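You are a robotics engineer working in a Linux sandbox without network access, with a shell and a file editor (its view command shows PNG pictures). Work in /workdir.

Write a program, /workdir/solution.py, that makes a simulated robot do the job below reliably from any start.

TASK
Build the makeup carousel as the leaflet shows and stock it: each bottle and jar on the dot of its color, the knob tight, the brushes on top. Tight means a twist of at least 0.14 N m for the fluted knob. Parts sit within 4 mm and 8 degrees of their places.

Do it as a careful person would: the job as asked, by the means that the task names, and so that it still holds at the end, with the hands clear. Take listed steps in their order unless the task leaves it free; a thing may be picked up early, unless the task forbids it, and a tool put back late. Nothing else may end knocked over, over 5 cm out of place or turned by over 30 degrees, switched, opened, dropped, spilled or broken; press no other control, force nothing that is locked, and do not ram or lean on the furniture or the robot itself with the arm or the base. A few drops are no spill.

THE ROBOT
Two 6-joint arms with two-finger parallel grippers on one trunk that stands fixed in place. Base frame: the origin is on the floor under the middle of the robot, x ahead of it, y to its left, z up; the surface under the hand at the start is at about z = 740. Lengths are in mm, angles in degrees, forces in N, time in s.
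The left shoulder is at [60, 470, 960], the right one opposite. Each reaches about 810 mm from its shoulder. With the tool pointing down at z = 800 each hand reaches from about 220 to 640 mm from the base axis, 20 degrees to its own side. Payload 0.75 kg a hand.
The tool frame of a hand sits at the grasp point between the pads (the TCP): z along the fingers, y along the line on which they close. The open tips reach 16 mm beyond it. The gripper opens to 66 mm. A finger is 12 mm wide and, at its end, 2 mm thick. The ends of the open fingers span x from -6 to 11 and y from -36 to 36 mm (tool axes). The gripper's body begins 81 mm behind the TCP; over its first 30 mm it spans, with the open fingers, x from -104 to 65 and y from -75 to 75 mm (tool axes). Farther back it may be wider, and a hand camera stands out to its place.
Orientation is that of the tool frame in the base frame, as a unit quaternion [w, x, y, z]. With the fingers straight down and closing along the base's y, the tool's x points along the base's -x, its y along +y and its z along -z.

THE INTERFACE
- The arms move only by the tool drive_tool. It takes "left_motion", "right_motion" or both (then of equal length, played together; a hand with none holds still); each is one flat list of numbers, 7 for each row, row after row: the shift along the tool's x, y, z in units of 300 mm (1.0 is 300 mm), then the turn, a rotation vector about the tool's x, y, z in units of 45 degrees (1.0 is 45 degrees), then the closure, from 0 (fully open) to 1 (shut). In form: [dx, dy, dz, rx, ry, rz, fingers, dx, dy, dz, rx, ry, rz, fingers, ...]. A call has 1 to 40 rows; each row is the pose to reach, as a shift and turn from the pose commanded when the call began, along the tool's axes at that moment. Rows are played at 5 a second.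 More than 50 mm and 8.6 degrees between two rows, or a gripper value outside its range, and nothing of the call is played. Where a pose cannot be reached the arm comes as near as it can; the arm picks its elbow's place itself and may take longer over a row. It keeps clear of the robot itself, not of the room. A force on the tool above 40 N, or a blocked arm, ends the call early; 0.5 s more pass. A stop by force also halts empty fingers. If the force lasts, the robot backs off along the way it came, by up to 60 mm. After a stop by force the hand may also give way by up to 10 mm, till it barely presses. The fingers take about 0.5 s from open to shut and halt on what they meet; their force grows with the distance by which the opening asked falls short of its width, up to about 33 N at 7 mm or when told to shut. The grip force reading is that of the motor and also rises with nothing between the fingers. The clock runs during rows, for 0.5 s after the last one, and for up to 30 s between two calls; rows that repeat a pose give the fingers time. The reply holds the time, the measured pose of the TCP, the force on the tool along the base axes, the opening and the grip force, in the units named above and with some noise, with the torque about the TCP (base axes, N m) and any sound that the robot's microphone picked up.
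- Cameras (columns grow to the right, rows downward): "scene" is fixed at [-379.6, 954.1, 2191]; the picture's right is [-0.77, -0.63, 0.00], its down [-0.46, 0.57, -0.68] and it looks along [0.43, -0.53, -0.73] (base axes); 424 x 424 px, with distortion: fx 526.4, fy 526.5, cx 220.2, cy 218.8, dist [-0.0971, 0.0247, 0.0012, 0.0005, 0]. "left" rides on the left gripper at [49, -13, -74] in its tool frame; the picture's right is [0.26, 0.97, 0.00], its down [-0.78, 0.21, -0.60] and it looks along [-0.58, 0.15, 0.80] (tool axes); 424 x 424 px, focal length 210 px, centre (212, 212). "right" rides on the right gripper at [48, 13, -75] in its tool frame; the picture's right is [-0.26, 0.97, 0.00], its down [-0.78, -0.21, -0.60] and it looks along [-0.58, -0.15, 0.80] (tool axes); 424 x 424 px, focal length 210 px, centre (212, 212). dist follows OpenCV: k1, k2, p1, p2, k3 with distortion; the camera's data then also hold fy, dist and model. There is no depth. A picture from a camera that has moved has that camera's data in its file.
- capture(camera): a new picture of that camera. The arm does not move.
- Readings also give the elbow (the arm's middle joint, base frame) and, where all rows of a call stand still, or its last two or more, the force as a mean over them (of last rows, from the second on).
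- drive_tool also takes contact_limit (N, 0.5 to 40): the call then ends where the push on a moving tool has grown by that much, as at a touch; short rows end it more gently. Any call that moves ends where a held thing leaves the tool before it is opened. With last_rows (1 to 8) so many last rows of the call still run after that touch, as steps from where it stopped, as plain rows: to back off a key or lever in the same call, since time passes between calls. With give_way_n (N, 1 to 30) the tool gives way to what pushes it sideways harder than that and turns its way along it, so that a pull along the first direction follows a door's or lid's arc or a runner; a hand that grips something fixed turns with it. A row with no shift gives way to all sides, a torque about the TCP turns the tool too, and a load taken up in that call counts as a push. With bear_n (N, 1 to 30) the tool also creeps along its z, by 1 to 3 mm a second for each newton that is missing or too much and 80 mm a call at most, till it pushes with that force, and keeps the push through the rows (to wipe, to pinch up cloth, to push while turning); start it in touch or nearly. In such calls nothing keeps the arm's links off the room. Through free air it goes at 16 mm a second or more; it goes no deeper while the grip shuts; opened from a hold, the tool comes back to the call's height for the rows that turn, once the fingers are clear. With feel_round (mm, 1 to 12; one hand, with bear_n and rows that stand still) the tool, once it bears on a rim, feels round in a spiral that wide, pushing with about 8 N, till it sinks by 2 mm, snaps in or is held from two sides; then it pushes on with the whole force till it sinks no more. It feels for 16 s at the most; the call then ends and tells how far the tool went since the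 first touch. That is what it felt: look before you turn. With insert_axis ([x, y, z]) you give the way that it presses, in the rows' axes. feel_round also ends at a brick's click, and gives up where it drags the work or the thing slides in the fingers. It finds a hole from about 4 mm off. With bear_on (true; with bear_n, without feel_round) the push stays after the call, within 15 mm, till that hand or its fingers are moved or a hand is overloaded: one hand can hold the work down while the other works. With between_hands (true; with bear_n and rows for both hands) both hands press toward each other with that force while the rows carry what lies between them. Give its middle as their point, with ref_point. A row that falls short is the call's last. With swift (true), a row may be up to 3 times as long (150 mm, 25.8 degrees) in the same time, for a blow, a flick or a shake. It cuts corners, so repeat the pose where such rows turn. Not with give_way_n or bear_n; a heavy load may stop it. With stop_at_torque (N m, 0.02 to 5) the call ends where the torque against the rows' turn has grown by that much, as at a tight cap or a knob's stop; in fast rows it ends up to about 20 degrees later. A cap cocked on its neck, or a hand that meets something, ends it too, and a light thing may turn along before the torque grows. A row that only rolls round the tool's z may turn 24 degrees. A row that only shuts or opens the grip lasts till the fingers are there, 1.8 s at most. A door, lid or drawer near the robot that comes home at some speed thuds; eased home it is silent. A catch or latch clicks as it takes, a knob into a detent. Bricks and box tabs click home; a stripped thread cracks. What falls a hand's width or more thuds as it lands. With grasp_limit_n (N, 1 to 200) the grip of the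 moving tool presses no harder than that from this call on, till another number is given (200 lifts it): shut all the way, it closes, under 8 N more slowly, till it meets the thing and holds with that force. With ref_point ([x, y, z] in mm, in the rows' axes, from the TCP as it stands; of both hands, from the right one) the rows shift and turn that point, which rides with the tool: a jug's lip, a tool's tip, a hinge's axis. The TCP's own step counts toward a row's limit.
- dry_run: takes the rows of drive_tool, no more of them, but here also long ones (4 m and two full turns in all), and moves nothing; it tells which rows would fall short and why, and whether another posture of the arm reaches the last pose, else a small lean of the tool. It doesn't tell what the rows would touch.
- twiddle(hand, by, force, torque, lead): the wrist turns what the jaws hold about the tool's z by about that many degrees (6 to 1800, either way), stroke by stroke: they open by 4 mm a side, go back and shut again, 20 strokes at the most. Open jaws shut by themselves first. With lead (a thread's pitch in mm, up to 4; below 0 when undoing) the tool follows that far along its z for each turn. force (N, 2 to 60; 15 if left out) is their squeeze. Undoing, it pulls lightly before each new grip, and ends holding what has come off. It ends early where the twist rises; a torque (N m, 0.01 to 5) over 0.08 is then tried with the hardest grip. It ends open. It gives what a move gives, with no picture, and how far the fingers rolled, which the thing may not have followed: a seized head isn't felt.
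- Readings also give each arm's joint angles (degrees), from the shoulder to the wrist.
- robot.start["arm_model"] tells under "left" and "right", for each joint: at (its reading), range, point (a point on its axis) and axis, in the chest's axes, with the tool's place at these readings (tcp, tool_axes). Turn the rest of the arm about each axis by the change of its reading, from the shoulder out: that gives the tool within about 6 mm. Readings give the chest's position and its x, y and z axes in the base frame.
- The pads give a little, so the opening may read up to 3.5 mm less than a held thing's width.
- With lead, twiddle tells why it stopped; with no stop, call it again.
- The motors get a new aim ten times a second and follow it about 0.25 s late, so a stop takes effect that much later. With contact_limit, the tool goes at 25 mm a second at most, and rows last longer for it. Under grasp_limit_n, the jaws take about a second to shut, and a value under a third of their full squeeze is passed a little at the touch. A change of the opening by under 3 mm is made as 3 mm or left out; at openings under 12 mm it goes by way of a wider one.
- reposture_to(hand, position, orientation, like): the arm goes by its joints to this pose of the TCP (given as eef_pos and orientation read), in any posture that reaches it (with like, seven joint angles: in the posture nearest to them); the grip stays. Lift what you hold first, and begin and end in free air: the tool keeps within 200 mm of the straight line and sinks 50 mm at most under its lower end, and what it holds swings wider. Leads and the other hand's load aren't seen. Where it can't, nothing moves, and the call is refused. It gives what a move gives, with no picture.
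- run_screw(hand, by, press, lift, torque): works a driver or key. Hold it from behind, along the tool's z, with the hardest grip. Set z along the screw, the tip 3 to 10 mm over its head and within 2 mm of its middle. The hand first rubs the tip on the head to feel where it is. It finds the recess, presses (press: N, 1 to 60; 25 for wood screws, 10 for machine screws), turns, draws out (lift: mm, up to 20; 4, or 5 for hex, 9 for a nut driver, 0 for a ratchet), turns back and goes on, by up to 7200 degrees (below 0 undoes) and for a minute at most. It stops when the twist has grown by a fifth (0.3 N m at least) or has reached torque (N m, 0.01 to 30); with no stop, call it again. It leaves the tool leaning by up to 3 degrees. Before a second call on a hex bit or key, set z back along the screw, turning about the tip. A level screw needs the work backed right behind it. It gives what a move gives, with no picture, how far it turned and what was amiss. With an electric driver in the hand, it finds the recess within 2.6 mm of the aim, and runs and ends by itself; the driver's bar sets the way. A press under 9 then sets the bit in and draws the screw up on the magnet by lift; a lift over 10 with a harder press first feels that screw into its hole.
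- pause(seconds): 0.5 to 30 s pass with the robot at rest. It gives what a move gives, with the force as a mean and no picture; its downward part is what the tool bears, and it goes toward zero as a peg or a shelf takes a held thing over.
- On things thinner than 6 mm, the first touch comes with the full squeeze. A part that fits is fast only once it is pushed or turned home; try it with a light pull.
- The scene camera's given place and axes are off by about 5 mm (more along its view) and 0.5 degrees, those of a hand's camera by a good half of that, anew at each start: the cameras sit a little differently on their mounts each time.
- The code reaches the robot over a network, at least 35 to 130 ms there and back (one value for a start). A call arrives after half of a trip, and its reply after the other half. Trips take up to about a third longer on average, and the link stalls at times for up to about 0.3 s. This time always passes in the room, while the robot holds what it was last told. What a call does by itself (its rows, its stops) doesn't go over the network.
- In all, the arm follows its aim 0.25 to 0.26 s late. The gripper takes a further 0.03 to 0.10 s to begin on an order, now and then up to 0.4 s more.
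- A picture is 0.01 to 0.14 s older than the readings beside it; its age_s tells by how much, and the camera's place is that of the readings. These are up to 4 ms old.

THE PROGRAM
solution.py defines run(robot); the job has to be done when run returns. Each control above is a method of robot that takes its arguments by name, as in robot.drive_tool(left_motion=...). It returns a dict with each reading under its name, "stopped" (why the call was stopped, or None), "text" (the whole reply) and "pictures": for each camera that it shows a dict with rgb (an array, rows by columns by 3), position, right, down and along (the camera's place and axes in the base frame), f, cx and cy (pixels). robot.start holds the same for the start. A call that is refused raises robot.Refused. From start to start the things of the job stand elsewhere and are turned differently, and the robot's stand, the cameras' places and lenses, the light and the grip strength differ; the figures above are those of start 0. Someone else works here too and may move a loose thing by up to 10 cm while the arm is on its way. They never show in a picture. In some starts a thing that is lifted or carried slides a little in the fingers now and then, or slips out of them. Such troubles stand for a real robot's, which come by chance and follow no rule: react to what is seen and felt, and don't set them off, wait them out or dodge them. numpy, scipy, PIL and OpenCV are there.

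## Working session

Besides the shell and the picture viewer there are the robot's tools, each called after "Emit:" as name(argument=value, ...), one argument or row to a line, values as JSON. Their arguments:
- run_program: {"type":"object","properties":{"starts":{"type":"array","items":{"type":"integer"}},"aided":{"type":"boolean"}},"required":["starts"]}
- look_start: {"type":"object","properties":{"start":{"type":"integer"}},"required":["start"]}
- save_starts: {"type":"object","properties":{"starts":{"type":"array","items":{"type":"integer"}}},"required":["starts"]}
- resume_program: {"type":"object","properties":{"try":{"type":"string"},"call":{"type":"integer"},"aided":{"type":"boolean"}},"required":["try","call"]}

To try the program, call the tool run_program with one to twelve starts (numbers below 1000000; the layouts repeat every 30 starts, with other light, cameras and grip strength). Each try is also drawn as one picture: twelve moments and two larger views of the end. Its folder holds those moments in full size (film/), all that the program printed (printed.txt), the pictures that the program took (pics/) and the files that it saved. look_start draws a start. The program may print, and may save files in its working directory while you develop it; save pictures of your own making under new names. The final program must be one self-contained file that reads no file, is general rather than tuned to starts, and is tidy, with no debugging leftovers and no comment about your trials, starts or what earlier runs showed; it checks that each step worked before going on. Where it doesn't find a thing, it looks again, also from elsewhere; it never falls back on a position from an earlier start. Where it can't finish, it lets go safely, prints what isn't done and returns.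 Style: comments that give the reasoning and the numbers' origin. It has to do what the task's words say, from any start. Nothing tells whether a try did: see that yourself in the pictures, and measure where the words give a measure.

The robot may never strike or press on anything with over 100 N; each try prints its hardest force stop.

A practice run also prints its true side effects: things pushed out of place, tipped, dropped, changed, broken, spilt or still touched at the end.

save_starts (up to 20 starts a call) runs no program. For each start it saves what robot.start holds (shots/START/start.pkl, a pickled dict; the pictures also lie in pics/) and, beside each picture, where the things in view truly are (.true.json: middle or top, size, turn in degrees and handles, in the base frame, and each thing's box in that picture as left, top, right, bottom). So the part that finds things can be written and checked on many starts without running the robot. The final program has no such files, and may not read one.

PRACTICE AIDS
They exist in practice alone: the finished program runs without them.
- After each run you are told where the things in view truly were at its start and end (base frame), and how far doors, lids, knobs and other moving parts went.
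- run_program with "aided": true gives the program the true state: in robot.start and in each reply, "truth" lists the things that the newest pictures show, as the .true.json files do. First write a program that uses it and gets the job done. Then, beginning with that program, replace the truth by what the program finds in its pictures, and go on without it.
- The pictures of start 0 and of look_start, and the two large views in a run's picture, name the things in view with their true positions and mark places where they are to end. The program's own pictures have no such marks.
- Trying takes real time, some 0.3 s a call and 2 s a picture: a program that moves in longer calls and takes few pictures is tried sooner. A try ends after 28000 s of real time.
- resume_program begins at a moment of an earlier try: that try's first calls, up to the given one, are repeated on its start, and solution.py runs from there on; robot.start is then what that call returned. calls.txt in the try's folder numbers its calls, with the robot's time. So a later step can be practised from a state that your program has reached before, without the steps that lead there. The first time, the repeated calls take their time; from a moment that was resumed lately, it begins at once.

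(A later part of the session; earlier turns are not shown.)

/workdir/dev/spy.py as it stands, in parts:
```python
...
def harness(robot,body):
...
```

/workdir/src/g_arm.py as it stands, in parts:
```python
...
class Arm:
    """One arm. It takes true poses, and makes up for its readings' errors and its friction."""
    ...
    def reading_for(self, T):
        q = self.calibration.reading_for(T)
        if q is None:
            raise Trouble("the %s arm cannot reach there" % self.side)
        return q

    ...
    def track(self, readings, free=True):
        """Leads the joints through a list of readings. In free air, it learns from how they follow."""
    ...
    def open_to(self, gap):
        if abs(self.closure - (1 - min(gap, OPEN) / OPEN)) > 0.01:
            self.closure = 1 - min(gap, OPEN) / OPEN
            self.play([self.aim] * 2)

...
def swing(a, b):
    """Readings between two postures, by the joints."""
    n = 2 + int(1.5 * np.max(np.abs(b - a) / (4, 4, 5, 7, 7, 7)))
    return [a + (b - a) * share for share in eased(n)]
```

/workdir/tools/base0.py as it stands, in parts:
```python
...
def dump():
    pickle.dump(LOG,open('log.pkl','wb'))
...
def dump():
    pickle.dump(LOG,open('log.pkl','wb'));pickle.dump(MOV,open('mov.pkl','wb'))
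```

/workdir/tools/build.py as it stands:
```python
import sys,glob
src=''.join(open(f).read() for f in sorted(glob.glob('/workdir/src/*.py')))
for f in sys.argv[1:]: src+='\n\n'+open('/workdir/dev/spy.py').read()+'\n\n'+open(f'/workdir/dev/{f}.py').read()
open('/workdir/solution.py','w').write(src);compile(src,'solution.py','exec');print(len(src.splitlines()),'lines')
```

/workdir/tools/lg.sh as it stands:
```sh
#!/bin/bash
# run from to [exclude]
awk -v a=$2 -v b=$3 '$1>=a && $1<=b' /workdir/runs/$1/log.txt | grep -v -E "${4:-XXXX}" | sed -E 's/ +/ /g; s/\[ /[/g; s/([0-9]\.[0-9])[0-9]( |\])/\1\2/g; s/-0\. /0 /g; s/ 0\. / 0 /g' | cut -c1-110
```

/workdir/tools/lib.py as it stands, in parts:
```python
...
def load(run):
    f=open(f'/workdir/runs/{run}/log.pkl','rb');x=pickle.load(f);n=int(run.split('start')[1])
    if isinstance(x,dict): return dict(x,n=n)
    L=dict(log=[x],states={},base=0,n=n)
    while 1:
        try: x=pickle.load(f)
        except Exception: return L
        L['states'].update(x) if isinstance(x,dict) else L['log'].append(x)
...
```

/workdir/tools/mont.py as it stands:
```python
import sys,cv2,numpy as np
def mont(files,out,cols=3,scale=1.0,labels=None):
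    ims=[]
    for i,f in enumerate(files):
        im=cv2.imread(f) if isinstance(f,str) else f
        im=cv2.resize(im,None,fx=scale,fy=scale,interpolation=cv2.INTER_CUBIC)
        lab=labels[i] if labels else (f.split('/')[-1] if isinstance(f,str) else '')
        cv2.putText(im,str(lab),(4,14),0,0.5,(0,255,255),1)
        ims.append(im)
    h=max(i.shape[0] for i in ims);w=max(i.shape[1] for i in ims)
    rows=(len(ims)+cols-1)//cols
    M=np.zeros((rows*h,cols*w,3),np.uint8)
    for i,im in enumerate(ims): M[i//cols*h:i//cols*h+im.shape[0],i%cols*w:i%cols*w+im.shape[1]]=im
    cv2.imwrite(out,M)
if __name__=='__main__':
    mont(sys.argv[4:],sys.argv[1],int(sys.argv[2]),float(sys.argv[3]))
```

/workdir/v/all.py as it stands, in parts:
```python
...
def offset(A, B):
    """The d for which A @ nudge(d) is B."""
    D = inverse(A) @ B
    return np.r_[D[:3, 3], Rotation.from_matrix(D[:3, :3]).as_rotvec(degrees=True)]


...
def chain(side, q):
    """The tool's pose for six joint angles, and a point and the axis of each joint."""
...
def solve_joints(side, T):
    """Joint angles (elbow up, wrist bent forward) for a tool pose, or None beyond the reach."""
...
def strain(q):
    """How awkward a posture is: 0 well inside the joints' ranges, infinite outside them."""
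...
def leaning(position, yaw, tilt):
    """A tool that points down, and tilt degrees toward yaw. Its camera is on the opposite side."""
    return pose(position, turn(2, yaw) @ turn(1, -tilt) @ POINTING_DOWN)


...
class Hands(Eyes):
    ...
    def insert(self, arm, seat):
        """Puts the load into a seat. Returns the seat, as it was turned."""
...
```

Emit:
run_program(
  starts=[5,7,13,14,16,18,19,21,23,25],
  aided=true,
)

```text
start 5: the program ran to its end; ended at 1720 s after 974 calls; force stops 0; side effects: none; picture: runs/035_start5/film.png
truly, at the start (base frame, mm): carousel foot middle [512.0, 113.0, 766.0], turned -6.0 degrees; glide ring middle [359.0, 166.0, 746.0], turned 2.0 degrees; big turntable middle [466.0, 489.0, 759.0], turned 177.0 degrees; nail lacquer middle [252.0, -96.0, 777.0], turned -23.0 degrees; nail lacquer middle [316.0, -9.0, 777.0], turned 41.0 degrees; balm jar middle [387.0, -29.0, 760.0], turned 115.0 degrees; balm jar middle [258.0, 67.0, 760.0], turned -102.0 degrees; foundation bottle middle [376.0, -289.0, 781.0], turned -30.0 degrees; foundation bottle middle [305.0, -282.0, 781.0], turned -62.0 degrees; perfume bottle middle [313.0, -187.0, 779.0], turned -27.0 degrees; grooved column middle [500.0, 284.0, 801.0], turned -108.0 degrees; divider middle [504.0, -212.0, 794.0], turned -28.0 degrees; divider middle [491.0, -237.0, 794.0], turned 152.0 degrees; divider middle [477.0, -262.0, 794.0], turned -28.0 degrees; divider middle [464.0, -286.0, 794.0], turned 152.0 degrees; top deck middle [590.0, -75.0, 750.0], turned 177.0 degrees
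truly, at the end (base frame, mm): big turntable middle [391.0, -23.0, 785.0], turned -109.0 degrees; nail lacquer middle [311.0, -35.0, 808.0], turned -136.0 degrees; nail lacquer middle [333.0, -80.0, 808.0], turned -56.0 degrees; balm jar middle [402.0, -103.0, 791.0], turned -85.0 degrees; balm jar middle [448.0, -80.0, 791.0], turned 102.0 degrees; foundation bottle middle [471.0, -11.0, 812.0], turned -107.0 degrees; foundation bottle middle [448.0, 34.0, 812.0], turned -109.0 degrees; perfume bottle middle [355.0, 47.0, 810.0], turned -109.0 degrees; divider middle [411.0, 35.0, 821.0], turned 72.0 degrees; divider middle [371.0, -81.0, 821.0], turned -108.0 degrees; divider middle [450.0, -43.0, 821.0], turned -18.0 degrees; divider middle [333.0, -3.0, 821.0], turned 162.0 degrees; top deck middle [391.0, -23.0, 883.0], turned 157.0 degrees; kabuki brush middle [410.0, -67.0, 914.0], turned -50.0 degrees; kabuki brush middle [437.0, -5.0, 914.0], turned -3.0 degrees; kabuki brush middle [372.0, 23.0, 914.0], turned -32.0 degrees
974 The carousel is built and stocked.

start 7: the program ran to its end; ended at 1718 s after 988 calls; force stops 0; side effects: none; picture: runs/035_start7/film.png
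truly, at the start (base frame, mm): carousel foot middle [425.0, 47.0, 766.0], turned -71.0 degrees; glide ring middle [399.0, -121.0, 746.0], turned -58.0 degrees; big turntable middle [465.0, 392.0, 759.0], turned -164.0 degrees; nail lacquer middle [244.0, -393.0, 777.0], turned 179.0 degrees; nail lacquer middle [373.0, -419.0, 777.0], turned 89.0 degrees; balm jar middle [278.0, -216.0, 760.0], turned -48.0 degrees; balm jar middle [277.0, -53.0, 760.0], turned -126.0 degrees; foundation bottle middle [467.0, -453.0, 781.0], turned -69.0 degrees; foundation bottle middle [572.0, 151.0, 781.0], turned -144.0 degrees; perfume bottle middle [398.0, -243.0, 779.0], turned 176.0 degrees; grooved column middle [254.0, 163.0, 801.0], turned 26.0 degrees; divider middle [468.0, -303.0, 794.0], turned -3.0 degrees; divider middle [467.0, -331.0, 794.0], turned 177.0 degrees; divider middle [465.0, -359.0, 794.0], turned -3.0 degrees; divider middle [464.0, -387.0, 794.0], turned 177.0 degrees; top deck middle [569.0, -159.0, 750.0], turned -7.0 degrees
truly, at the end (base frame, mm): big turntable middle [340.0, -27.0, 785.0], turned 70.0 degrees; nail lacquer middle [399.0, 28.0, 808.0], turned 61.0 degrees; balm jar middle [330.0, 53.0, 791.0], turned 66.0 degrees; balm jar middle [284.0, 32.0, 791.0], turned -102.0 degrees; foundation bottle middle [259.0, -38.0, 812.0], turned -19.0 degrees; foundation bottle middle [281.0, -83.0, 812.0], turned 158.0 degrees; perfume bottle middle [374.0, -98.0, 810.0], turned 70.0 degrees; divider middle [360.0, 29.0, 821.0], turned 71.0 degrees; divider middle [319.0, -85.0, 821.0], turned -110.0 degrees; divider middle [282.0, -6.0, 821.0], turned 160.0 degrees; top deck middle [340.0, -28.0, 883.0], turned -22.0 degrees; kabuki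 brush middle [386.0, -9.0, 914.0], turned 136.0 degrees; kabuki brush middle [359.0, -72.0, 914.0], turned -149.0 degrees; kabuki brush middle [296.0, -47.0, 914.0], turned 92.0 degrees; kabuki brush middle [321.0, 17.0, 914.0], turned 87.0 degrees; fluted knob middle [340.0, -28.0, 897.0], turned 180.0 degrees
125 Try 1 with the glide ring: the foot is not where it was.
168 Try 2 with the glide ring: the foot had been moved.
988 The carousel is built and stocked.

start 13: the program ran to its end; ended at 1726 s after 977 calls; force stops 0; side effects: none; picture: runs/035_start13/film.png
truly, at the start (base frame, mm): carousel foot middle [449.0, 133.0, 766.0], turned -83.0 degrees; glide ring middle [334.0, -60.0, 746.0], turned 169.0 degrees; big turntable middle [446.0, 420.0, 759.0], turned -70.0 degrees; nail lacquer middle [250.0, 78.0, 777.0], turned -159.0 degrees; nail lacquer middle [270.0, -253.0, 777.0], turned -65.0 degrees; balm jar middle [633.0, 98.0, 760.0], turned -68.0 degrees; balm jar middle [379.0, -140.0, 760.0], turned -100.0 degrees; foundation bottle middle [398.0, -311.0, 781.0], turned -172.0 degrees; foundation bottle middle [309.0, 65.0, 781.0], turned 124.0 degrees; perfume bottle middle [401.0, -205.0, 779.0], turned -60.0 degrees; grooved column middle [254.0, 271.0, 801.0], turned -81.0 degrees; divider middle [572.0, -234.0, 794.0], turned -18.0 degrees; divider middle [564.0, -261.0, 794.0], turned 162.0 degrees; divider middle [555.0, -288.0, 794.0], turned -18.0 degrees; divider middle [546.0, -314.0, 794.0], turned 162.0 degrees; top deck middle [537.0, -80.0, 750.0], turned -33.0 degrees
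truly, at the end (base frame, mm): big turntable middle [336.0, -47.0, 785.0], turned -24.0 degrees; nail lacquer middle [339.0, -128.0, 808.0], turned 176.0 degrees; balm jar middle [417.0, -43.0, 791.0], turned -111.0 degrees; balm jar middle [399.0, 5.0, 791.0], turned 138.0 degrees; foundation bottle middle [333.0, 35.0, 812.0], turned 157.0 degrees; foundation bottle middle [285.0, 16.0, 812.0], turned 155.0 degrees; perfume bottle middle [264.0, -75.0, 810.0], turned -24.0 degrees; grooved column middle [336.0, -47.0, 832.0], turned -116.0 degrees; divider middle [361.0, 8.0, 821.0], turned 66.0 degrees; divider middle [279.0, -21.0, 821.0], turned 156.0 degrees; divider middle [310.0, -103.0, 821.0], turned -114.0 degrees; top deck middle [336.0, -46.0, 883.0], turned -116.0 degrees; kabuki brush middle [320.0, 1.0, 914.0], turned -79.0 degrees; kabuki brush middle [289.0, -63.0, 914.0], turned 108.0 degrees; kabuki brush middle [352.0, -92.0, 914.0], turned -31.0 degrees; kabuki brush middle [382.0, -29.0, 914.0], turned 177.0 degrees
175 Try 1 with the turntable: the turntable is not where it was.
977 The carousel is built and stocked.

start 14: the program ran to its end; ended at 1669 s after 981 calls; force stops 0; side effects: none; picture: runs/035_start14/film.png
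truly, at the start (base frame, mm): carousel foot middle [499.0, 75.0, 766.0], turned -90.0 degrees; glide ring middle [326.0, -133.0, 746.0], turned -25.0 degrees; big turntable middle [463.0, 308.0, 759.0], turned 180.0 degrees; nail lacquer middle [291.0, -57.0, 777.0], turned -76.0 degrees; nail lacquer middle [561.0, -400.0, 777.0], turned 132.0 degrees; balm jar middle [642.0, 75.0, 760.0], turned 108.0 degrees; balm jar middle [405.0, -262.0, 760.0], turned 99.0 degrees; foundation bottle middle [331.0, -380.0, 781.0], turned 163.0 degrees; foundation bottle middle [308.0, 44.0, 781.0], turned 161.0 degrees; perfume bottle middle [313.0, -281.0, 779.0], turned 172.0 degrees; grooved column middle [417.0, 485.0, 801.0], turned -7.0 degrees; divider middle [545.0, -253.0, 794.0], turned 1.0 degrees; divider middle [545.0, -281.0, 794.0], turned -179.0 degrees; divider middle [546.0, -309.0, 794.0], turned 1.0 degrees; divider middle [546.0, -337.0, 794.0], turned -179.0 degrees; top deck middle [584.0, -115.0, 750.0], turned 145.0 degrees
truly, at the end (base frame, mm): big turntable middle [343.0, -32.0, 785.0], turned -108.0 degrees; nail lacquer middle [263.0, -43.0, 808.0], turned -161.0 degrees; nail lacquer middle [286.0, -89.0, 808.0], turned 68.0 degrees; balm jar middle [354.0, -112.0, 791.0], turned 120.0 degrees; balm jar middle [399.0, -89.0, 791.0], turned 180.0 degrees; foundation bottle middle [423.0, -20.0, 812.0], turned 69.0 degrees; perfume bottle middle [307.0, 37.0, 810.0], turned -107.0 degrees; divider middle [401.0, -52.0, 821.0], turned -18.0 degrees; divider middle [323.0, -91.0, 821.0], turned -108.0 degrees; divider middle [362.0, 27.0, 821.0], turned 72.0 degrees; divider middle [285.0, -13.0, 821.0], turned 162.0 degrees; top deck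 middle [343.0, -32.0, 883.0], turned -111.0 degrees; kabuki brush middle [387.0, -12.0, 914.0], turned 73.0 degrees; kabuki brush middle [322.0, 13.0, 914.0], turned 167.0 degrees; kabuki brush middle [363.0, -76.0, 914.0], turned -53.0 degrees; kabuki brush middle [298.0, -51.0, 914.0], turned 170.0 degrees
981 The carousel is built and stocked.

start 16: the program ran to its end; ended at 1831 s after 1047 calls; force stops 0; side effects: none; picture: runs/035_start16/film.png
truly, at the start (base frame, mm): carousel foot middle [495.0, 176.0, 766.0], turned -86.0 degrees; glide ring middle [385.0, -61.0, 746.0], turned -95.0 degrees; big turntable middle [450.0, 412.0, 759.0], turned -163.0 degrees; nail lacquer middle [386.0, -238.0, 777.0], turned 141.0 degrees; nail lacquer middle [381.0, -171.0, 777.0], turned -21.0 degrees; balm jar middle [327.0, 123.0, 760.0], turned -56.0 degrees; balm jar middle [463.0, -68.0, 760.0], turned 125.0 degrees; foundation bottle middle [263.0, 102.0, 781.0], turned 62.0 degrees; foundation bottle middle [446.0, -155.0, 781.0], turned 104.0 degrees; perfume bottle middle [385.0, -366.0, 779.0], turned -44.0 degrees; grooved column middle [353.0, 202.0, 801.0], turned 179.0 degrees; divider middle [534.0, -252.0, 794.0], turned -34.0 degrees; divider middle [519.0, -275.0, 794.0], turned 146.0 degrees; divider middle [503.0, -298.0, 794.0], turned -34.0 degrees; divider middle [488.0, -321.0, 794.0], turned 146.0 degrees; top deck middle [629.0, -20.0, 750.0], turned -130.0 degrees
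truly, at the end (base frame, mm): big turntable middle [363.0, -15.0, 785.0], turned 72.0 degrees; nail lacquer middle [443.0, -3.0, 808.0], turned 89.0 degrees; nail lacquer middle [421.0, 42.0, 808.0], turned -66.0 degrees; balm jar middle [351.0, 65.0, 791.0], turned -27.0 degrees; balm jar middle [305.0, 42.0, 791.0], turned 23.0 degrees; foundation bottle middle [283.0, -27.0, 812.0], turned 73.0 degrees; foundation bottle middle [306.0, -72.0, 812.0], turned 162.0 degrees; divider middle [382.0, 42.0, 821.0], turned 73.0 degrees; divider middle [344.0, -73.0, 821.0], turned -107.0 degrees; divider middle [305.0, 4.0, 821.0], turned 162.0 degrees; top deck middle [363.0, -15.0, 883.0], turned 156.0 degrees; kabuki brush middle [408.0, 2.0, 914.0], turned 138.0 degrees; kabuki brush middle [346.0, 31.0, 914.0], turned -106.0 degrees; kabuki brush middle [317.0, -33.0, 914.0], turned -55.0 degrees; kabuki brush middle [381.0, -60.0, 914.0], turned -72.0 degrees; fluted knob middle [363.0, -15.0, 897.0], turned -71.0 degrees
1047 The carousel is built and stocked.

start 18: the program ran to its end; ended at 1683 s after 974 calls; force stops 0; side effects: none; picture: runs/035_start18/film.png
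truly, at the start (base frame, mm): carousel foot middle [491.0, 51.0, 766.0], turned -93.0 degrees; glide ring middle [422.0, -166.0, 746.0], turned 29.0 degrees; big turntable middle [475.0, 293.0, 759.0], turned -159.0 degrees; nail lacquer middle [566.0, -441.0, 777.0], turned 13.0 degrees; nail lacquer middle [625.0, -389.0, 777.0], turned -2.0 degrees; balm jar middle [478.0, -83.0, 760.0], turned 156.0 degrees; balm jar middle [311.0, 2.0, 760.0], turned 153.0 degrees; foundation bottle middle [394.0, -269.0, 781.0], turned 35.0 degrees; foundation bottle middle [306.0, -259.0, 781.0], turned 132.0 degrees; perfume bottle middle [612.0, -306.0, 779.0], turned -158.0 degrees; grooved column middle [267.0, 158.0, 801.0], turned 174.0 degrees; divider middle [491.0, -303.0, 794.0], turned 0.0 degrees; divider middle [491.0, -331.0, 794.0], turned -180.0 degrees; divider middle [491.0, -359.0, 794.0], turned 0.0 degrees; divider middle [491.0, -387.0, 794.0], turned -180.0 degrees; top deck middle [622.0, -162.0, 750.0], turned 52.0 degrees
truly, at the end (base frame, mm): big turntable middle [336.0, -16.0, 785.0], turned 162.0 degrees; nail lacquer middle [324.0, 64.0, 808.0], turned 8.0 degrees; nail lacquer middle [278.0, 42.0, 808.0], turned 53.0 degrees; balm jar middle [256.0, -27.0, 791.0], turned 108.0 degrees; balm jar middle [278.0, -74.0, 791.0], turned 13.0 degrees; foundation bottle middle [347.0, -96.0, 812.0], turned 161.0 degrees; foundation bottle middle [393.0, -74.0, 812.0], turned 71.0 degrees; divider middle [394.0, -36.0, 821.0], turned -18.0 degrees; divider middle [316.0, -75.0, 821.0], turned -108.0 degrees; divider middle [355.0, 43.0, 821.0], turned 72.0 degrees; divider middle [278.0, 4.0, 821.0], turned 162.0 degrees; top deck middle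 [336.0, -16.0, 883.0], turned 158.0 degrees; kabuki brush middle [380.0, 2.0, 914.0], turned 53.0 degrees; kabuki brush middle [317.0, 28.0, 914.0], turned 11.0 degrees; kabuki brush middle [355.0, -61.0, 914.0], turned 79.0 degrees; kabuki brush middle [291.0, -35.0, 914.0], turned 123.0 degrees
592 Try 1 with the deck: the deck is not where it was.
974 The carousel is built and stocked.

start 19: the program ran to its end; ended at 1746 s after 1021 calls; force stops 0; side effects: none; picture: runs/035_start19/film.png
truly, at the start (base frame, mm): carousel foot middle [538.0, 103.0, 766.0], turned -65.0 degrees; glide ring middle [318.0, -80.0, 746.0], turned -74.0 degrees; big turntable middle [516.0, 376.0, 759.0], turned -75.0 degrees; nail lacquer middle [335.0, -413.0, 777.0], turned 112.0 degrees; nail lacquer middle [397.0, -163.0, 777.0], turned -99.0 degrees; balm jar middle [359.0, 61.0, 760.0], turned 71.0 degrees; balm jar middle [302.0, -177.0, 760.0], turned -115.0 degrees; foundation bottle middle [355.0, -296.0, 781.0], turned -9.0 degrees; foundation bottle middle [383.0, 171.0, 781.0], turned 133.0 degrees; perfume bottle middle [499.0, -341.0, 779.0], turned -10.0 degrees; grooved column middle [311.0, 304.0, 801.0], turned 18.0 degrees; divider middle [634.0, -278.0, 794.0], turned -19.0 degrees; divider middle [625.0, -304.0, 794.0], turned 161.0 degrees; divider middle [616.0, -331.0, 794.0], turned -19.0 degrees; divider middle [607.0, -357.0, 794.0], turned 161.0 degrees; top deck middle [605.0, -116.0, 750.0], turned 86.0 degrees
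truly, at the end (base frame, mm): big turntable middle [323.0, -16.0, 785.0], turned 66.0 degrees; nail lacquer middle [404.0, -11.0, 808.0], turned 57.0 degrees; nail lacquer middle [386.0, 36.0, 808.0], turned -135.0 degrees; balm jar middle [319.0, 66.0, 791.0], turned 150.0 degrees; balm jar middle [271.0, 48.0, 791.0], turned -138.0 degrees; foundation bottle middle [242.0, -20.0, 812.0], turned -23.0 degrees; foundation bottle middle [260.0, -67.0, 812.0], turned 67.0 degrees; perfume bottle middle [352.0, -87.0, 810.0], turned 66.0 degrees; divider middle [347.0, 39.0, 821.0], turned 67.0 degrees; divider middle [297.0, -72.0, 821.0], turned -113.0 degrees; divider middle [267.0, 9.0, 821.0], turned 156.0 degrees; top deck middle [323.0, -16.0, 883.0], turned 61.0 degrees; kabuki brush middle [336.0, -62.0, 914.0], turned -58.0 degrees; kabuki brush middle [276.0, -29.0, 914.0], turned 108.0 degrees; kabuki brush middle [309.0, 31.0, 914.0], turned 50.0 degrees; kabuki brush middle [370.0, -2.0, 914.0], turned 3.0 degrees
1021 The carousel is built and stocked.

start 21: the program ran to its end; ended at 1735 s after 1000 calls; force stops 0; side effects: none; picture: runs/035_start21/film.png
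truly, at the start (base frame, mm): carousel foot middle [543.0, 269.0, 766.0], turned 79.0 degrees; glide ring middle [356.0, 161.0, 746.0], turned 12.0 degrees; big turntable middle [511.0, 544.0, 759.0], turned 171.0 degrees; nail lacquer middle [392.0, -26.0, 777.0], turned 150.0 degrees; nail lacquer middle [340.0, -400.0, 777.0], turned -10.0 degrees; balm jar middle [548.0, 96.0, 760.0], turned -166.0 degrees; balm jar middle [313.0, -231.0, 760.0], turned -121.0 degrees; foundation bottle middle [381.0, -229.0, 781.0], turned 37.0 degrees; foundation bottle middle [433.0, -380.0, 781.0], turned -3.0 degrees; perfume bottle middle [378.0, -95.0, 779.0], turned -114.0 degrees; grooved column middle [310.0, 329.0, 801.0], turned -10.0 degrees; divider middle [545.0, -235.0, 794.0], turned 31.0 degrees; divider middle [559.0, -259.0, 794.0], turned -149.0 degrees; divider middle [574.0, -283.0, 794.0], turned 31.0 degrees; divider middle [588.0, -308.0, 794.0], turned -149.0 degrees; top deck middle [581.0, -48.0, 750.0], turned -143.0 degrees
truly, at the end (base frame, mm): big turntable middle [322.0, -24.0, 785.0], turned -118.0 degrees; nail lacquer middle [241.0, -22.0, 808.0], turned 60.0 degrees; nail lacquer middle [256.0, -71.0, 808.0], turned -86.0 degrees; foundation bottle middle [402.0, -25.0, 812.0], turned -28.0 degrees; foundation bottle middle [388.0, 24.0, 812.0], turned -28.0 degrees; perfume bottle middle [298.0, 50.0, 810.0], turned -117.0 degrees; divider middle [293.0, -78.0, 821.0], turned -117.0 degrees; divider middle [350.0, 31.0, 821.0], turned 63.0 degrees; divider middle [268.0, 4.0, 821.0], turned 153.0 degrees; top deck middle [322.0, -24.0, 883.0], turned 147.0 degrees; kabuki brush middle [332.0, -71.0, 914.0], turned -148.0 degrees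; kabuki brush middle [274.0, -33.0, 914.0], turned 111.0 degrees; kabuki brush middle [313.0, 24.0, 914.0], turned 60.0 degrees; kabuki brush middle [369.0, -13.0, 914.0], turned 47.0 degrees; fluted knob middle [322.0, -24.0, 897.0], turned -27.0 degrees
1000 The carousel is built and stocked.

start 23: the program ran to its end; ended at 1824 s after 1023 calls; force stops 0; side effects: none; picture: runs/035_start23/film.png
truly, at the start (base frame, mm): carousel foot middle [522.0, 45.0, 766.0], turned 86.0 degrees; glide ring middle [282.0, -47.0, 746.0], turned -81.0 degrees; big turntable middle [444.0, 355.0, 759.0], turned -81.0 degrees; nail lacquer middle [427.0, -121.0, 777.0], turned -118.0 degrees; nail lacquer middle [370.0, -352.0, 777.0], turned -43.0 degrees; balm jar middle [391.0, -477.0, 760.0], turned 120.0 degrees; balm jar middle [331.0, -255.0, 760.0], turned -47.0 degrees; foundation bottle middle [238.0, -256.0, 781.0], turned -24.0 degrees; foundation bottle middle [285.0, 19.0, 781.0], turned 156.0 degrees; perfume bottle middle [448.0, -377.0, 779.0], turned -143.0 degrees; grooved column middle [257.0, 96.0, 801.0], turned -101.0 degrees; divider middle [582.0, -315.0, 794.0], turned -15.0 degrees; divider middle [574.0, -342.0, 794.0], turned 165.0 degrees; divider middle [567.0, -369.0, 794.0], turned -15.0 degrees; divider middle [560.0, -396.0, 794.0], turned 165.0 degrees; top deck middle [543.0, -176.0, 750.0], turned -92.0 degrees
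truly, at the end (base frame, mm): big turntable middle [345.0, -39.0, 785.0], turned 155.0 degrees; nail lacquer middle [343.0, 42.0, 808.0], turned -152.0 degrees; nail lacquer middle [295.0, 24.0, 808.0], turned -101.0 degrees; balm jar middle [265.0, -42.0, 791.0], turned 178.0 degrees; balm jar middle [282.0, -89.0, 791.0], turned 3.0 degrees; foundation bottle middle [348.0, -121.0, 812.0], turned 156.0 degrees; divider middle [371.0, 15.0, 821.0], turned 66.0 degrees; divider middle [319.0, -95.0, 821.0], turned -114.0 degrees; divider middle [289.0, -13.0, 821.0], turned 156.0 degrees; top deck middle [345.0, -40.0, 883.0], turned -25.0 degrees; kabuki brush middle [391.0, -22.0, 914.0], turned -99.0 degrees; kabuki brush middle [362.0, -86.0, 914.0], turned 161.0 degrees; kabuki brush middle [299.0, -56.0, 914.0], turned 57.0 degrees; kabuki brush middle [329.0, 7.0, 914.0], turned 21.0 degrees; fluted knob middle [345.0, -39.0, 897.0], turned 103.0 degrees; divider holder middle [571.0, -356.0, 750.0], turned -15.0 degrees
1023 The carousel is built and stocked.

start 25: the program ran to its end; ended at 1682 s after 996 calls; force stops 0; side effects: none; picture: runs/035_start25/film.png
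truly, at the start (base frame, mm): carousel foot middle [450.0, 112.0, 766.0], turned -99.0 degrees; glide ring middle [267.0, 64.0, 746.0], turned 59.0 degrees; big turntable middle [404.0, 418.0, 759.0], turned 9.0 degrees; nail lacquer middle [389.0, -158.0, 777.0], turned -52.0 degrees; nail lacquer middle [396.0, -77.0, 777.0], turned -125.0 degrees; balm jar middle [439.0, -413.0, 760.0], turned -60.0 degrees; balm jar middle [422.0, -216.0, 760.0], turned -85.0 degrees; foundation bottle middle [225.0, -78.0, 781.0], turned 158.0 degrees; foundation bottle middle [311.0, -121.0, 781.0], turned -47.0 degrees; perfume bottle middle [290.0, -386.0, 779.0], turned -122.0 degrees; grooved column middle [286.0, 166.0, 801.0], turned 61.0 degrees; divider middle [568.0, -310.0, 794.0], turned -23.0 degrees; divider middle [557.0, -336.0, 794.0], turned 157.0 degrees; divider middle [546.0, -362.0, 794.0], turned -23.0 degrees; divider middle [536.0, -388.0, 794.0], turned 157.0 degrees; top deck middle [566.0, -82.0, 750.0], turned -79.0 degrees
truly, at the end (base frame, mm): big turntable middle [346.0, -25.0, 785.0], turned -107.0 degrees; nail lacquer middle [266.0, -38.0, 808.0], turned -134.0 degrees; nail lacquer middle [290.0, -83.0, 808.0], turned -179.0 degrees; foundation bottle middle [402.0, 35.0, 812.0], turned -108.0 degrees; perfume bottle middle [308.0, 43.0, 810.0], turned 74.0 degrees; grooved column middle [346.0, -25.0, 832.0], turned 161.0 degrees; divider middle [363.0, 34.0, 821.0], turned 74.0 degrees; divider middle [288.0, -7.0, 821.0], turned 164.0 degrees; divider middle [328.0, -83.0, 821.0], turned -107.0 degrees; top deck middle [346.0, -25.0, 883.0], turned -21.0 degrees; kabuki brush middle [226.0, 552.0, 775.0], turned -7.0 degrees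; kabuki brush middle [236.0, 319.0, 775.0], turned -119.0 degrees; kabuki brush middle [213.0, 395.0, 775.0], turned -65.0 degrees; kabuki brush middle [219.0, 459.0, 775.0], turned -106.0 degrees; fluted knob middle [346.0, -25.0, 897.0], turned 144.0 degrees; divider holder middle [552.0, -349.0, 750.0], turned -23.0 degrees
945 Try 3 with the brush: the left arm was stopped.
956 Try 4 with the brush: the left arm was stopped.
968 Try 5 with the brush: the left arm was stopped.
979 Try 6 with the brush: the left arm was stopped.
990 Try 7 with the brush: the left arm was stopped.
991 Giving up: the brush would not go into its place.
992 Not done: the brush is not in its place; the brush is not in its place; the brush is not in its place; the brush is not in its place
```

```bash
cd /workdir; tools/lg.sh 035_start25 905 1000 | head -70; python3 - <<'E'
import sys;sys.path.insert(0,'/workdir/tools')
from lib import *
L=load('035_start25')['log']
for i in range(905,950):
    n,kw,r=L[i]
    if n!='capture': print(i,n,[(k,len(v)//7) for k,v in kw.items() if 'motion' in k],r['left_eef_pos'],r['left_joint angles'],r['stopped'],[l for l in r['text'].splitlines() if 'reach' in l or 'stop' in l or 'itself' in l])
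E
```

```text
907 knob -0.5 0.9 0.4
913 MARK tight1 2859 95 249
913 plan brush left 1.9 0
918 spot brush [-0.3 -0.4 0.0 0 ] 0.9 0.5
920 spot brush [-0.2 0.0 -0.0 0.0] 0.8 0.61
923 SAY Try 1 with the brush: the left arm was stopped.
924 MARK trouble1 2881 100 249
927 spot brush [0.3 -0.2 0.0 0 ] 0.9 0.56
927 plan brush left 1.9 0
929 spot brush [-0.0 0.1 0.0 0 ] 0.8 0.44
931 spot brush [-0.5 0.0 -0.0 0 ] 0.7 0.59
934 SAY Try 2 with the brush: the left arm was stopped.
935 MARK trouble2 2893 101 249
938 spot brush [0.7 0.3 0.0 0.0] 0.9 0.57
938 plan brush left 1.9 0
940 spot brush [-0.1 -0.1 0.0 -0.0] 0.9 0.47
942 spot brush [-0.2 -0.2 -0.0 0 ] 0.8 0.59
945 SAY Try 3 with the brush: the left arm was stopped.
946 MARK trouble3 2904 101 249
949 spot brush [0.2 0.1 0.0 0 ] 0.9 0.57
949 plan brush left 1.9 0
951 spot brush [-0.1 -0.0 0.0 0 ] 0.8 0.44
953 spot brush [-0.2 -0.0 -0.0 0.0] 0.8 0.59
956 SAY Try 4 with the brush: the left arm was stopped.
957 MARK trouble4 2916 102 249
960 spot brush [0.2 0.0 0.0 0 ] 0.9 0.57
960 plan brush left 1.9 0
962 spot brush [0.2 0 0.0 0 ] 0.9 0.49
964 spot brush [-0.3 -0.0 -0.0 0.0] 0.8 0.59
968 SAY Try 5 with the brush: the left arm was stopped.
969 MARK trouble5 2928 103 249
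972 spot brush [0.4 0.2 0.0 0.0] 0.9 0.56
972 plan brush left 1.9 0
974 spot brush [0. -0.0 0.0 0 ] 0.8 0.44
976 spot brush [-0.5 -0.1 -0.0 0 ] 0.8 0.59
979 SAY Try 6 with the brush: the left arm was stopped.
980 MARK trouble6 2939 104 249
983 spot brush [0.5 0.3 0.0 0.0] 0.9 0.57
983 plan brush left 1.9 0
985 spot brush [-0.2 -0.3 0.0 0.0] 0.9 0.45
987 spot brush [-0.2 0.0 -0.0 0 ] 0.7 0.6
990 SAY Try 7 with the brush: the left arm was stopped.
991 MARK trouble7 2951 105 249
991 SAY Giving up: the brush would not go into its place.
992 SAY Not done: the brush is not in its place; the brush is not in its place; the brush is not in its place;
905 drive_tool [('right_motion', 2)] [249.0, 8.6, 817.4] [77.7, 32.7, 0.0, 96.1, -38.7, 43.5, -90.6] None []
906 drive_tool [('right_motion', 5)] [249.0, 8.6, 817.4] [77.7, 32.7, 0.0, 96.1, -38.7, 43.5, -90.6] None []
908 drive_tool [('right_motion', 8)] [249.0, 8.6, 817.4] [77.7, 32.7, 0.0, 96.1, -38.7, 43.5, -90.6] None []
909 drive_tool [('right_motion', 20)] [249.0, 8.6, 817.4] [77.7, 32.7, 0.0, 96.1, -38.7, 43.5, -90.6] None []
910 drive_tool [('right_motion', 20)] [249.0, 8.6, 817.4] [77.7, 32.7, 0.0, 96.1, -38.7, 43.5, -90.6] None []
911 drive_tool [('right_motion', 9)] [249.0, 8.6, 817.4] [77.7, 32.7, 0.0, 96.1, -38.7, 43.5, -90.6] None []
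912 drive_tool [('left_motion', 2)] [247.3, 9.0, 816.3] [77.7, 32.7, 0.0, 96.1, -37.8, 43.6, -91.3] None []
913 drive_tool [('left_motion', 13)] [214.4, 19.7, 876.5] [81.6, 23.5, 0.0, 98.7, -34.4, 50.6, -93.2] None []
914 drive_tool [('left_motion', 20)] [316.4, 195.8, 920.3] [56.1, 4.6, 0.0, 114.3, -21.3, 55.6, -54.8] None []
915 drive_tool [('left_motion', 20)] [272.5, 412.0, 912.5] [18.4, -19.8, 0.0, 140.0, -4.1, 58.1, 4.7] None []
916 drive_tool [('left_motion', 14)] [218.6, 453.4, 898.3] [2.9, -30.3, 0.0, 150.6, 2.9, 59.7, 28.7] None []
917 drive_tool [('left_motion', 2)] [218.5, 453.1, 898.2] [3.0, -30.3, 0.0, 150.6, 2.9, 59.7, 28.9] None []
919 drive_tool [('left_motion', 9)] [220.0, 455.1, 834.0] [3.6, -16.9, 0.0, 157.2, 2.1, 40.0, 29.7] None []
921 drive_tool [('left_motion', 2)] [219.3, 455.0, 833.1] [3.4, -16.9, 0.0, 157.4, 2.5, 39.8, 29.1] None []
922 drive_tool [('left_motion', 3)] [220.1, 456.6, 828.6] [2.8, -15.8, 0.0, 157.9, 2.6, 37.8, 28.3] None []
923 drive_tool [('left_motion', 7)] [219.3, 455.2, 826.4] [3.3, -15.3, 0.0, 158.1, 2.6, 37.2, 28.9] None ["left hand out of reach, approached as far as the arm can: row 2 (row 2: the arm would meet the robot's body; short by 4.0 mm and 0.0 degrees)"]
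925 drive_tool [('left_motion', 16)] [177.7, 460.1, 973.9] [4.0, -42.4, 0.0, 141.8, 0.4, 86.2, 5.5] None []
926 drive_tool [('left_motion', 2)] [177.6, 460.5, 973.9] [3.6, -42.4, 0.0, 141.8, 0.6, 86.3, 5.0] None []
928 drive_tool [('left_motion', 17)] [220.3, 458.2, 898.9] [2.7, -29.5, 0.0, 149.9, 1.4, 60.2, 29.4] None []
930 drive_tool [('left_motion', 9)] [218.6, 459.3, 836.0] [3.2, -18.2, 0.0, 157.6, 0.9, 40.4, 29.5] None []
932 drive_tool [('left_motion', 2)] [218.3, 459.3, 835.8] [3.2, -18.2, 0.0, 157.6, 0.9, 40.4, 29.5] None []
933 drive_tool [('left_motion', 3)] [218.5, 459.5, 832.0] [3.2, -17.1, 0.0, 157.9, 0.9, 39.1, 29.8] None ["left hand out of reach, approached as far as the arm can: row 2 (row 2: the arm would meet the robot's body; short by 5.0 mm and 0.0 degrees)"]
934 reposture_to [] [218.3, 459.5, 831.9] [3.2, -17.1, 0.0, 157.9, 0.9, 39.1, 29.8] None []
936 drive_tool [('left_motion', 16)] [176.6, 456.0, 977.8] [4.4, -43.6, 0.0, 141.6, 1.5, 86.6, 5.7] None []
937 drive_tool [('left_motion', 2)] [176.5, 455.2, 978.1] [4.9, -43.7, 0.0, 141.5, 1.4, 86.6, 5.7] None []
939 drive_tool [('left_motion', 13)] [218.7, 459.9, 896.9] [3.0, -30.0, 0.0, 150.7, 0.6, 59.6, 29.8] None []
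941 drive_tool [('left_motion', 9)] [219.9, 458.0, 836.5] [3.4, -18.0, 0.0, 157.3, 1.1, 40.6, 30.2] None []
943 drive_tool [('left_motion', 2)] [218.9, 458.2, 835.8] [3.2, -17.9, 0.0, 157.5, 1.4, 40.4, 29.6] None []
944 drive_tool [('left_motion', 3)] [220.0, 458.8, 828.4] [3.2, -15.9, 0.0, 158.0, 1.0, 37.6, 30.1] None []
945 drive_tool [('left_motion', 7)] [219.4, 458.1, 826.7] [3.5, -15.5, 0.0, 158.2, 1.0, 37.0, 30.4] None ["left hand out of reach, approached as far as the arm can: row 2 (row 2: the arm would meet the robot's body; short by 4.0 mm and 0.0 degrees)"]
947 drive_tool [('left_motion', 16)] [177.1, 454.6, 974.6] [4.1, -43.3, 0.0, 142.1, 2.1, 85.9, 4.3] None []
948 drive_tool [('left_motion', 2)] [177.2, 454.3, 974.3] [4.2, -43.2, 0.0, 142.1, 2.1, 85.9, 4.5] None []
```

```bash
cd /workdir; cat tools/cut.py; ls runs/035_start25 runs/035_start25/film; python3 - <<'E'
import sys;sys.path.insert(0,'/workdir/tools')
from lib import *
L=load('035_start25')['log']
im=np.asarray(L[924][2]['pictures']['scene']['rgb'])[...,::-1]
cv2.imwrite('v/a.png',cv2.resize(im,None,fx=2.4,fy=2.4,interpolation=cv2.INTER_CUBIC))
print(L[923][2]['text'])
E
grep -rn "robot's body\|would meet" runs/0*/calls.txt | cut -c1-200 | head
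```

```text
import sys;sys.path.insert(0,'/workdir/tools')
from lib import *
L=load(sys.argv[1]);ims=[]
caps=[i for i,(n,kw,r) in enumerate(L['log']) if n=='capture']
for a in sys.argv[2:]:
    i=max(c for c in caps if c<=int(a));n,kw,r=L['log'][i]
    im=(255*(np.asarray(r['pictures'][kw['camera']]['rgb'])[...,::-1]/255)**.8).astype('u1').copy();cv2.putText(im,str(i),(5,20),0,.7,(0,0,255),2);ims.append(im)
cv2.imwrite('/workdir/v/a.png',np.vstack([np.hstack((ims+[ims[0]*0]*6)[k:k+3]) for k in range(0,len(ims),3)]))
runs/035_start25:
calls.txt
film
film.png
log.pkl
log.txt
pics
printed.txt
solution.py

runs/035_start25/film:
00_0s.png
01_54s.png
02_142s.png
03_227s.png
04_361s.png
05_562s.png
06_776s.png
07_1012s.png
08_1250s.png
09_1538s.png
10_1630s.png
11_1682s.png
time: 1581.1
left_eef_pos: [219.3, 455.2, 826.4]
left_orientation: [-0.003, -0.24, 0.971, -0.013]
left_force: [0.5, 0.5, 5.4]
left_torque: [0.07, 0.21, -0.07]
left_finger_gap: 57.0
left_grip_force: 0.1
left_joint angles: [3.3, -15.3, 0.0, 158.1, 2.6, 37.2, 28.9]
left_elbow: [38.0, 471.1, 1264.8]
left hand out of reach, approached as far as the arm can: row 2 (row 2: the arm would meet the robot's body; short by 4.0 mm and 0.0 degrees)
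right_eef_pos: [304.1, -469.5, 1079.0]
right_orientation: [0.004, -0.002, 1.0, 0.004]
right_force: [1.8, 0.3, 1.2]
right_torque: [-0.01, -0.03, 0.03]
right_finger_gap: 43.5
right_grip_force: 0.0
right_joint angles: [-0.2, -21.9, 0.0, 108.4, 0.4, 93.1, -0.4]
right_elbow: [3.1, -470.0, 1260.7]
left joints allow a turn about the tool's z of: [60.0, 0.0]
chest position: [-0.0, -0.1, 960.0]
chest axes: [[1.0, 0.0, 0.0], [0.0, 1.0, 0.0], [0.0, 0.0, 1.0]]
```

View /workdir/v/a.png

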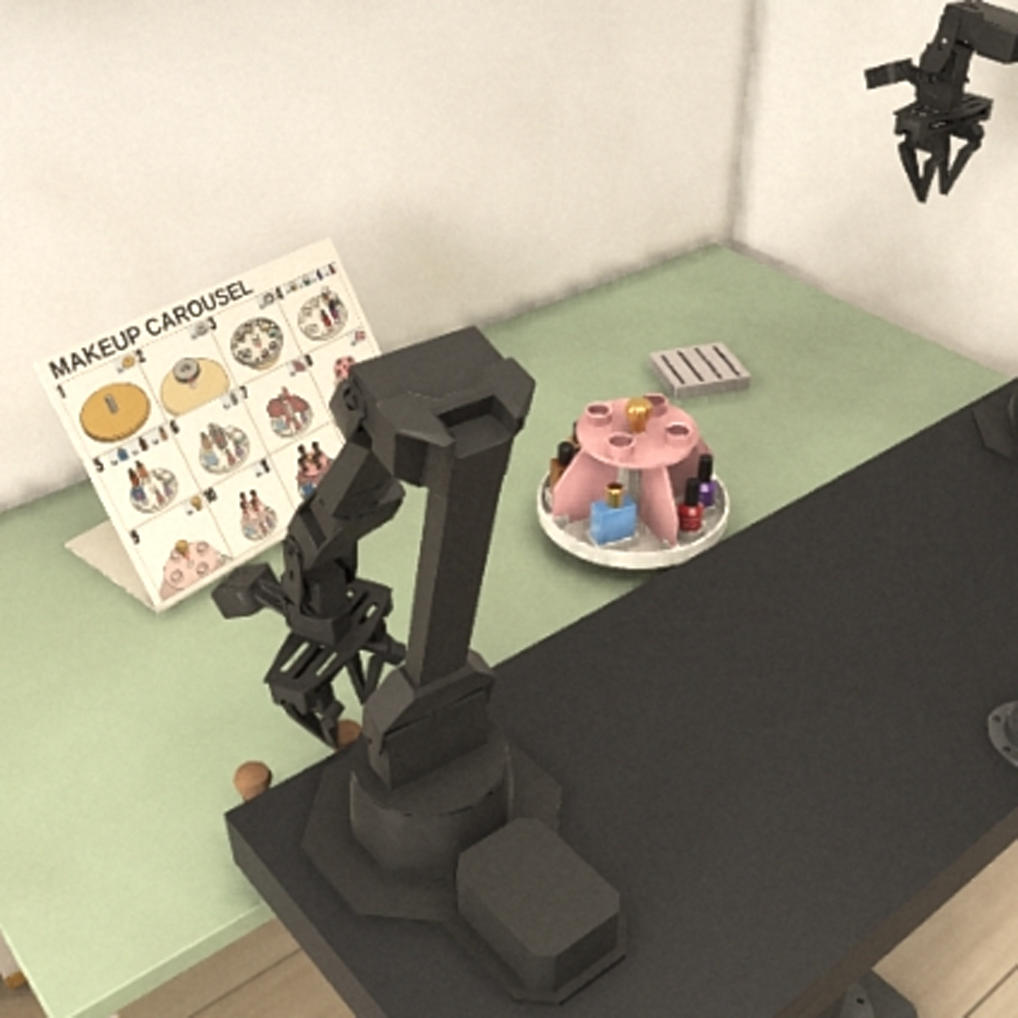

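```bash
cd /workdir; cat > dev/body.py <<'E'
def run(robot):
    def body(robot):
        arm=Arm(robot,'left');arm.mate=None
        arm.track(swing(arm.q,arm.reading_for(leaning((260,440,1000),0,0))))
        arm.open_to(56)
        start=chain('left',arm.aim)[0];out=[];rs=np.random.RandomState(0)
        for k in range(700):
            x,y,yaw,tilt=rs.uniform(185,260),rs.uniform(250,640),rs.uniform(-150,150),rs.choice([-24,-12,0,0,10,20,28])
            Ts=[leaning((x,y,z),yaw,tilt) for z in range(940,750,-10)]
            if any(strain(solve_joints('left',T))==np.inf for T in (Ts[0],Ts[-5])): continue
            rows=[np.r_[offset(start,T)/np.repeat((300,45),3),arm.closure] for T in Ts]
            try: text=robot.dry_run(left_motion=np.ravel(rows).tolist())['text']
            except robot.Refused as e: text='REFUSED %s'%e
            out.append((x,y,yaw,tilt,text))
            if len(out)%20==0: pickle.dump(out,open('probe.pkl','wb'))
        pickle.dump(out,open('probe.pkl','wb'));print(len(out),out[0])
    harness(robot,body)
E
python3 tools/build.py body
```

```text
2569 lines
```

Emit:
run_program(
  starts=[25],
  aided=true,
)

```text
start 25: the program ran to its end; ended at 75 s after 567 calls; force stops 0; side effects: none; picture: runs/036_start25/film.png
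truly, at the start (base frame, mm): carousel foot middle [450.0, 112.0, 766.0], turned -99.0 degrees; glide ring middle [267.0, 64.0, 746.0], turned 59.0 degrees; big turntable middle [404.0, 418.0, 759.0], turned 9.0 degrees; nail lacquer middle [389.0, -158.0, 777.0], turned -52.0 degrees; nail lacquer middle [396.0, -77.0, 777.0], turned -125.0 degrees; balm jar middle [439.0, -413.0, 760.0], turned -60.0 degrees; balm jar middle [422.0, -216.0, 760.0], turned -85.0 degrees; foundation bottle middle [225.0, -78.0, 781.0], turned 158.0 degrees; foundation bottle middle [311.0, -121.0, 781.0], turned -47.0 degrees; perfume bottle middle [290.0, -386.0, 779.0], turned -122.0 degrees; grooved column middle [286.0, 166.0, 801.0], turned 61.0 degrees; divider middle [568.0, -310.0, 794.0], turned -23.0 degrees; divider middle [557.0, -336.0, 794.0], turned 157.0 degrees; divider middle [546.0, -362.0, 794.0], turned -23.0 degrees; divider middle [536.0, -388.0, 794.0], turned 157.0 degrees; top deck middle [566.0, -82.0, 750.0], turned -79.0 degrees
truly, at the end (base frame, mm): carousel foot middle [450.0, 112.0, 766.0], turned -99.0 degrees; glide ring middle [267.0, 64.0, 746.0], turned 59.0 degrees; big turntable middle [404.0, 418.0, 759.0], turned 9.0 degrees; nail lacquer middle [389.0, -158.0, 777.0], turned -52.0 degrees; nail lacquer middle [396.0, -77.0, 777.0], turned -125.0 degrees; balm jar middle [439.0, -413.0, 760.0], turned -60.0 degrees; balm jar middle [422.0, -216.0, 760.0], turned -85.0 degrees; foundation bottle middle [225.0, -78.0, 781.0], turned 158.0 degrees; foundation bottle middle [311.0, -121.0, 781.0], turned -47.0 degrees; perfume bottle middle [290.0, -386.0, 779.0], turned -122.0 degrees; grooved column middle [286.0, 166.0, 801.0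], turned 61.0 degrees; divider middle [568.0, -310.0, 794.0], turned -23.0 degrees; divider middle [557.0, -336.0, 794.0], turned 157.0 degrees; divider middle [546.0, -362.0, 794.0], turned -23.0 degrees; divider middle [536.0, -388.0, 794.0], turned 157.0 degrees; top deck middle [566.0, -82.0, 750.0], turned -79.0 degrees
567 565 (226.16101279454935, 528.9238528852436, 30.829012821493166, np.int64(0), "left hand would fall short: row 17, 18, 19 (row 17: the arm would meet the rob
```

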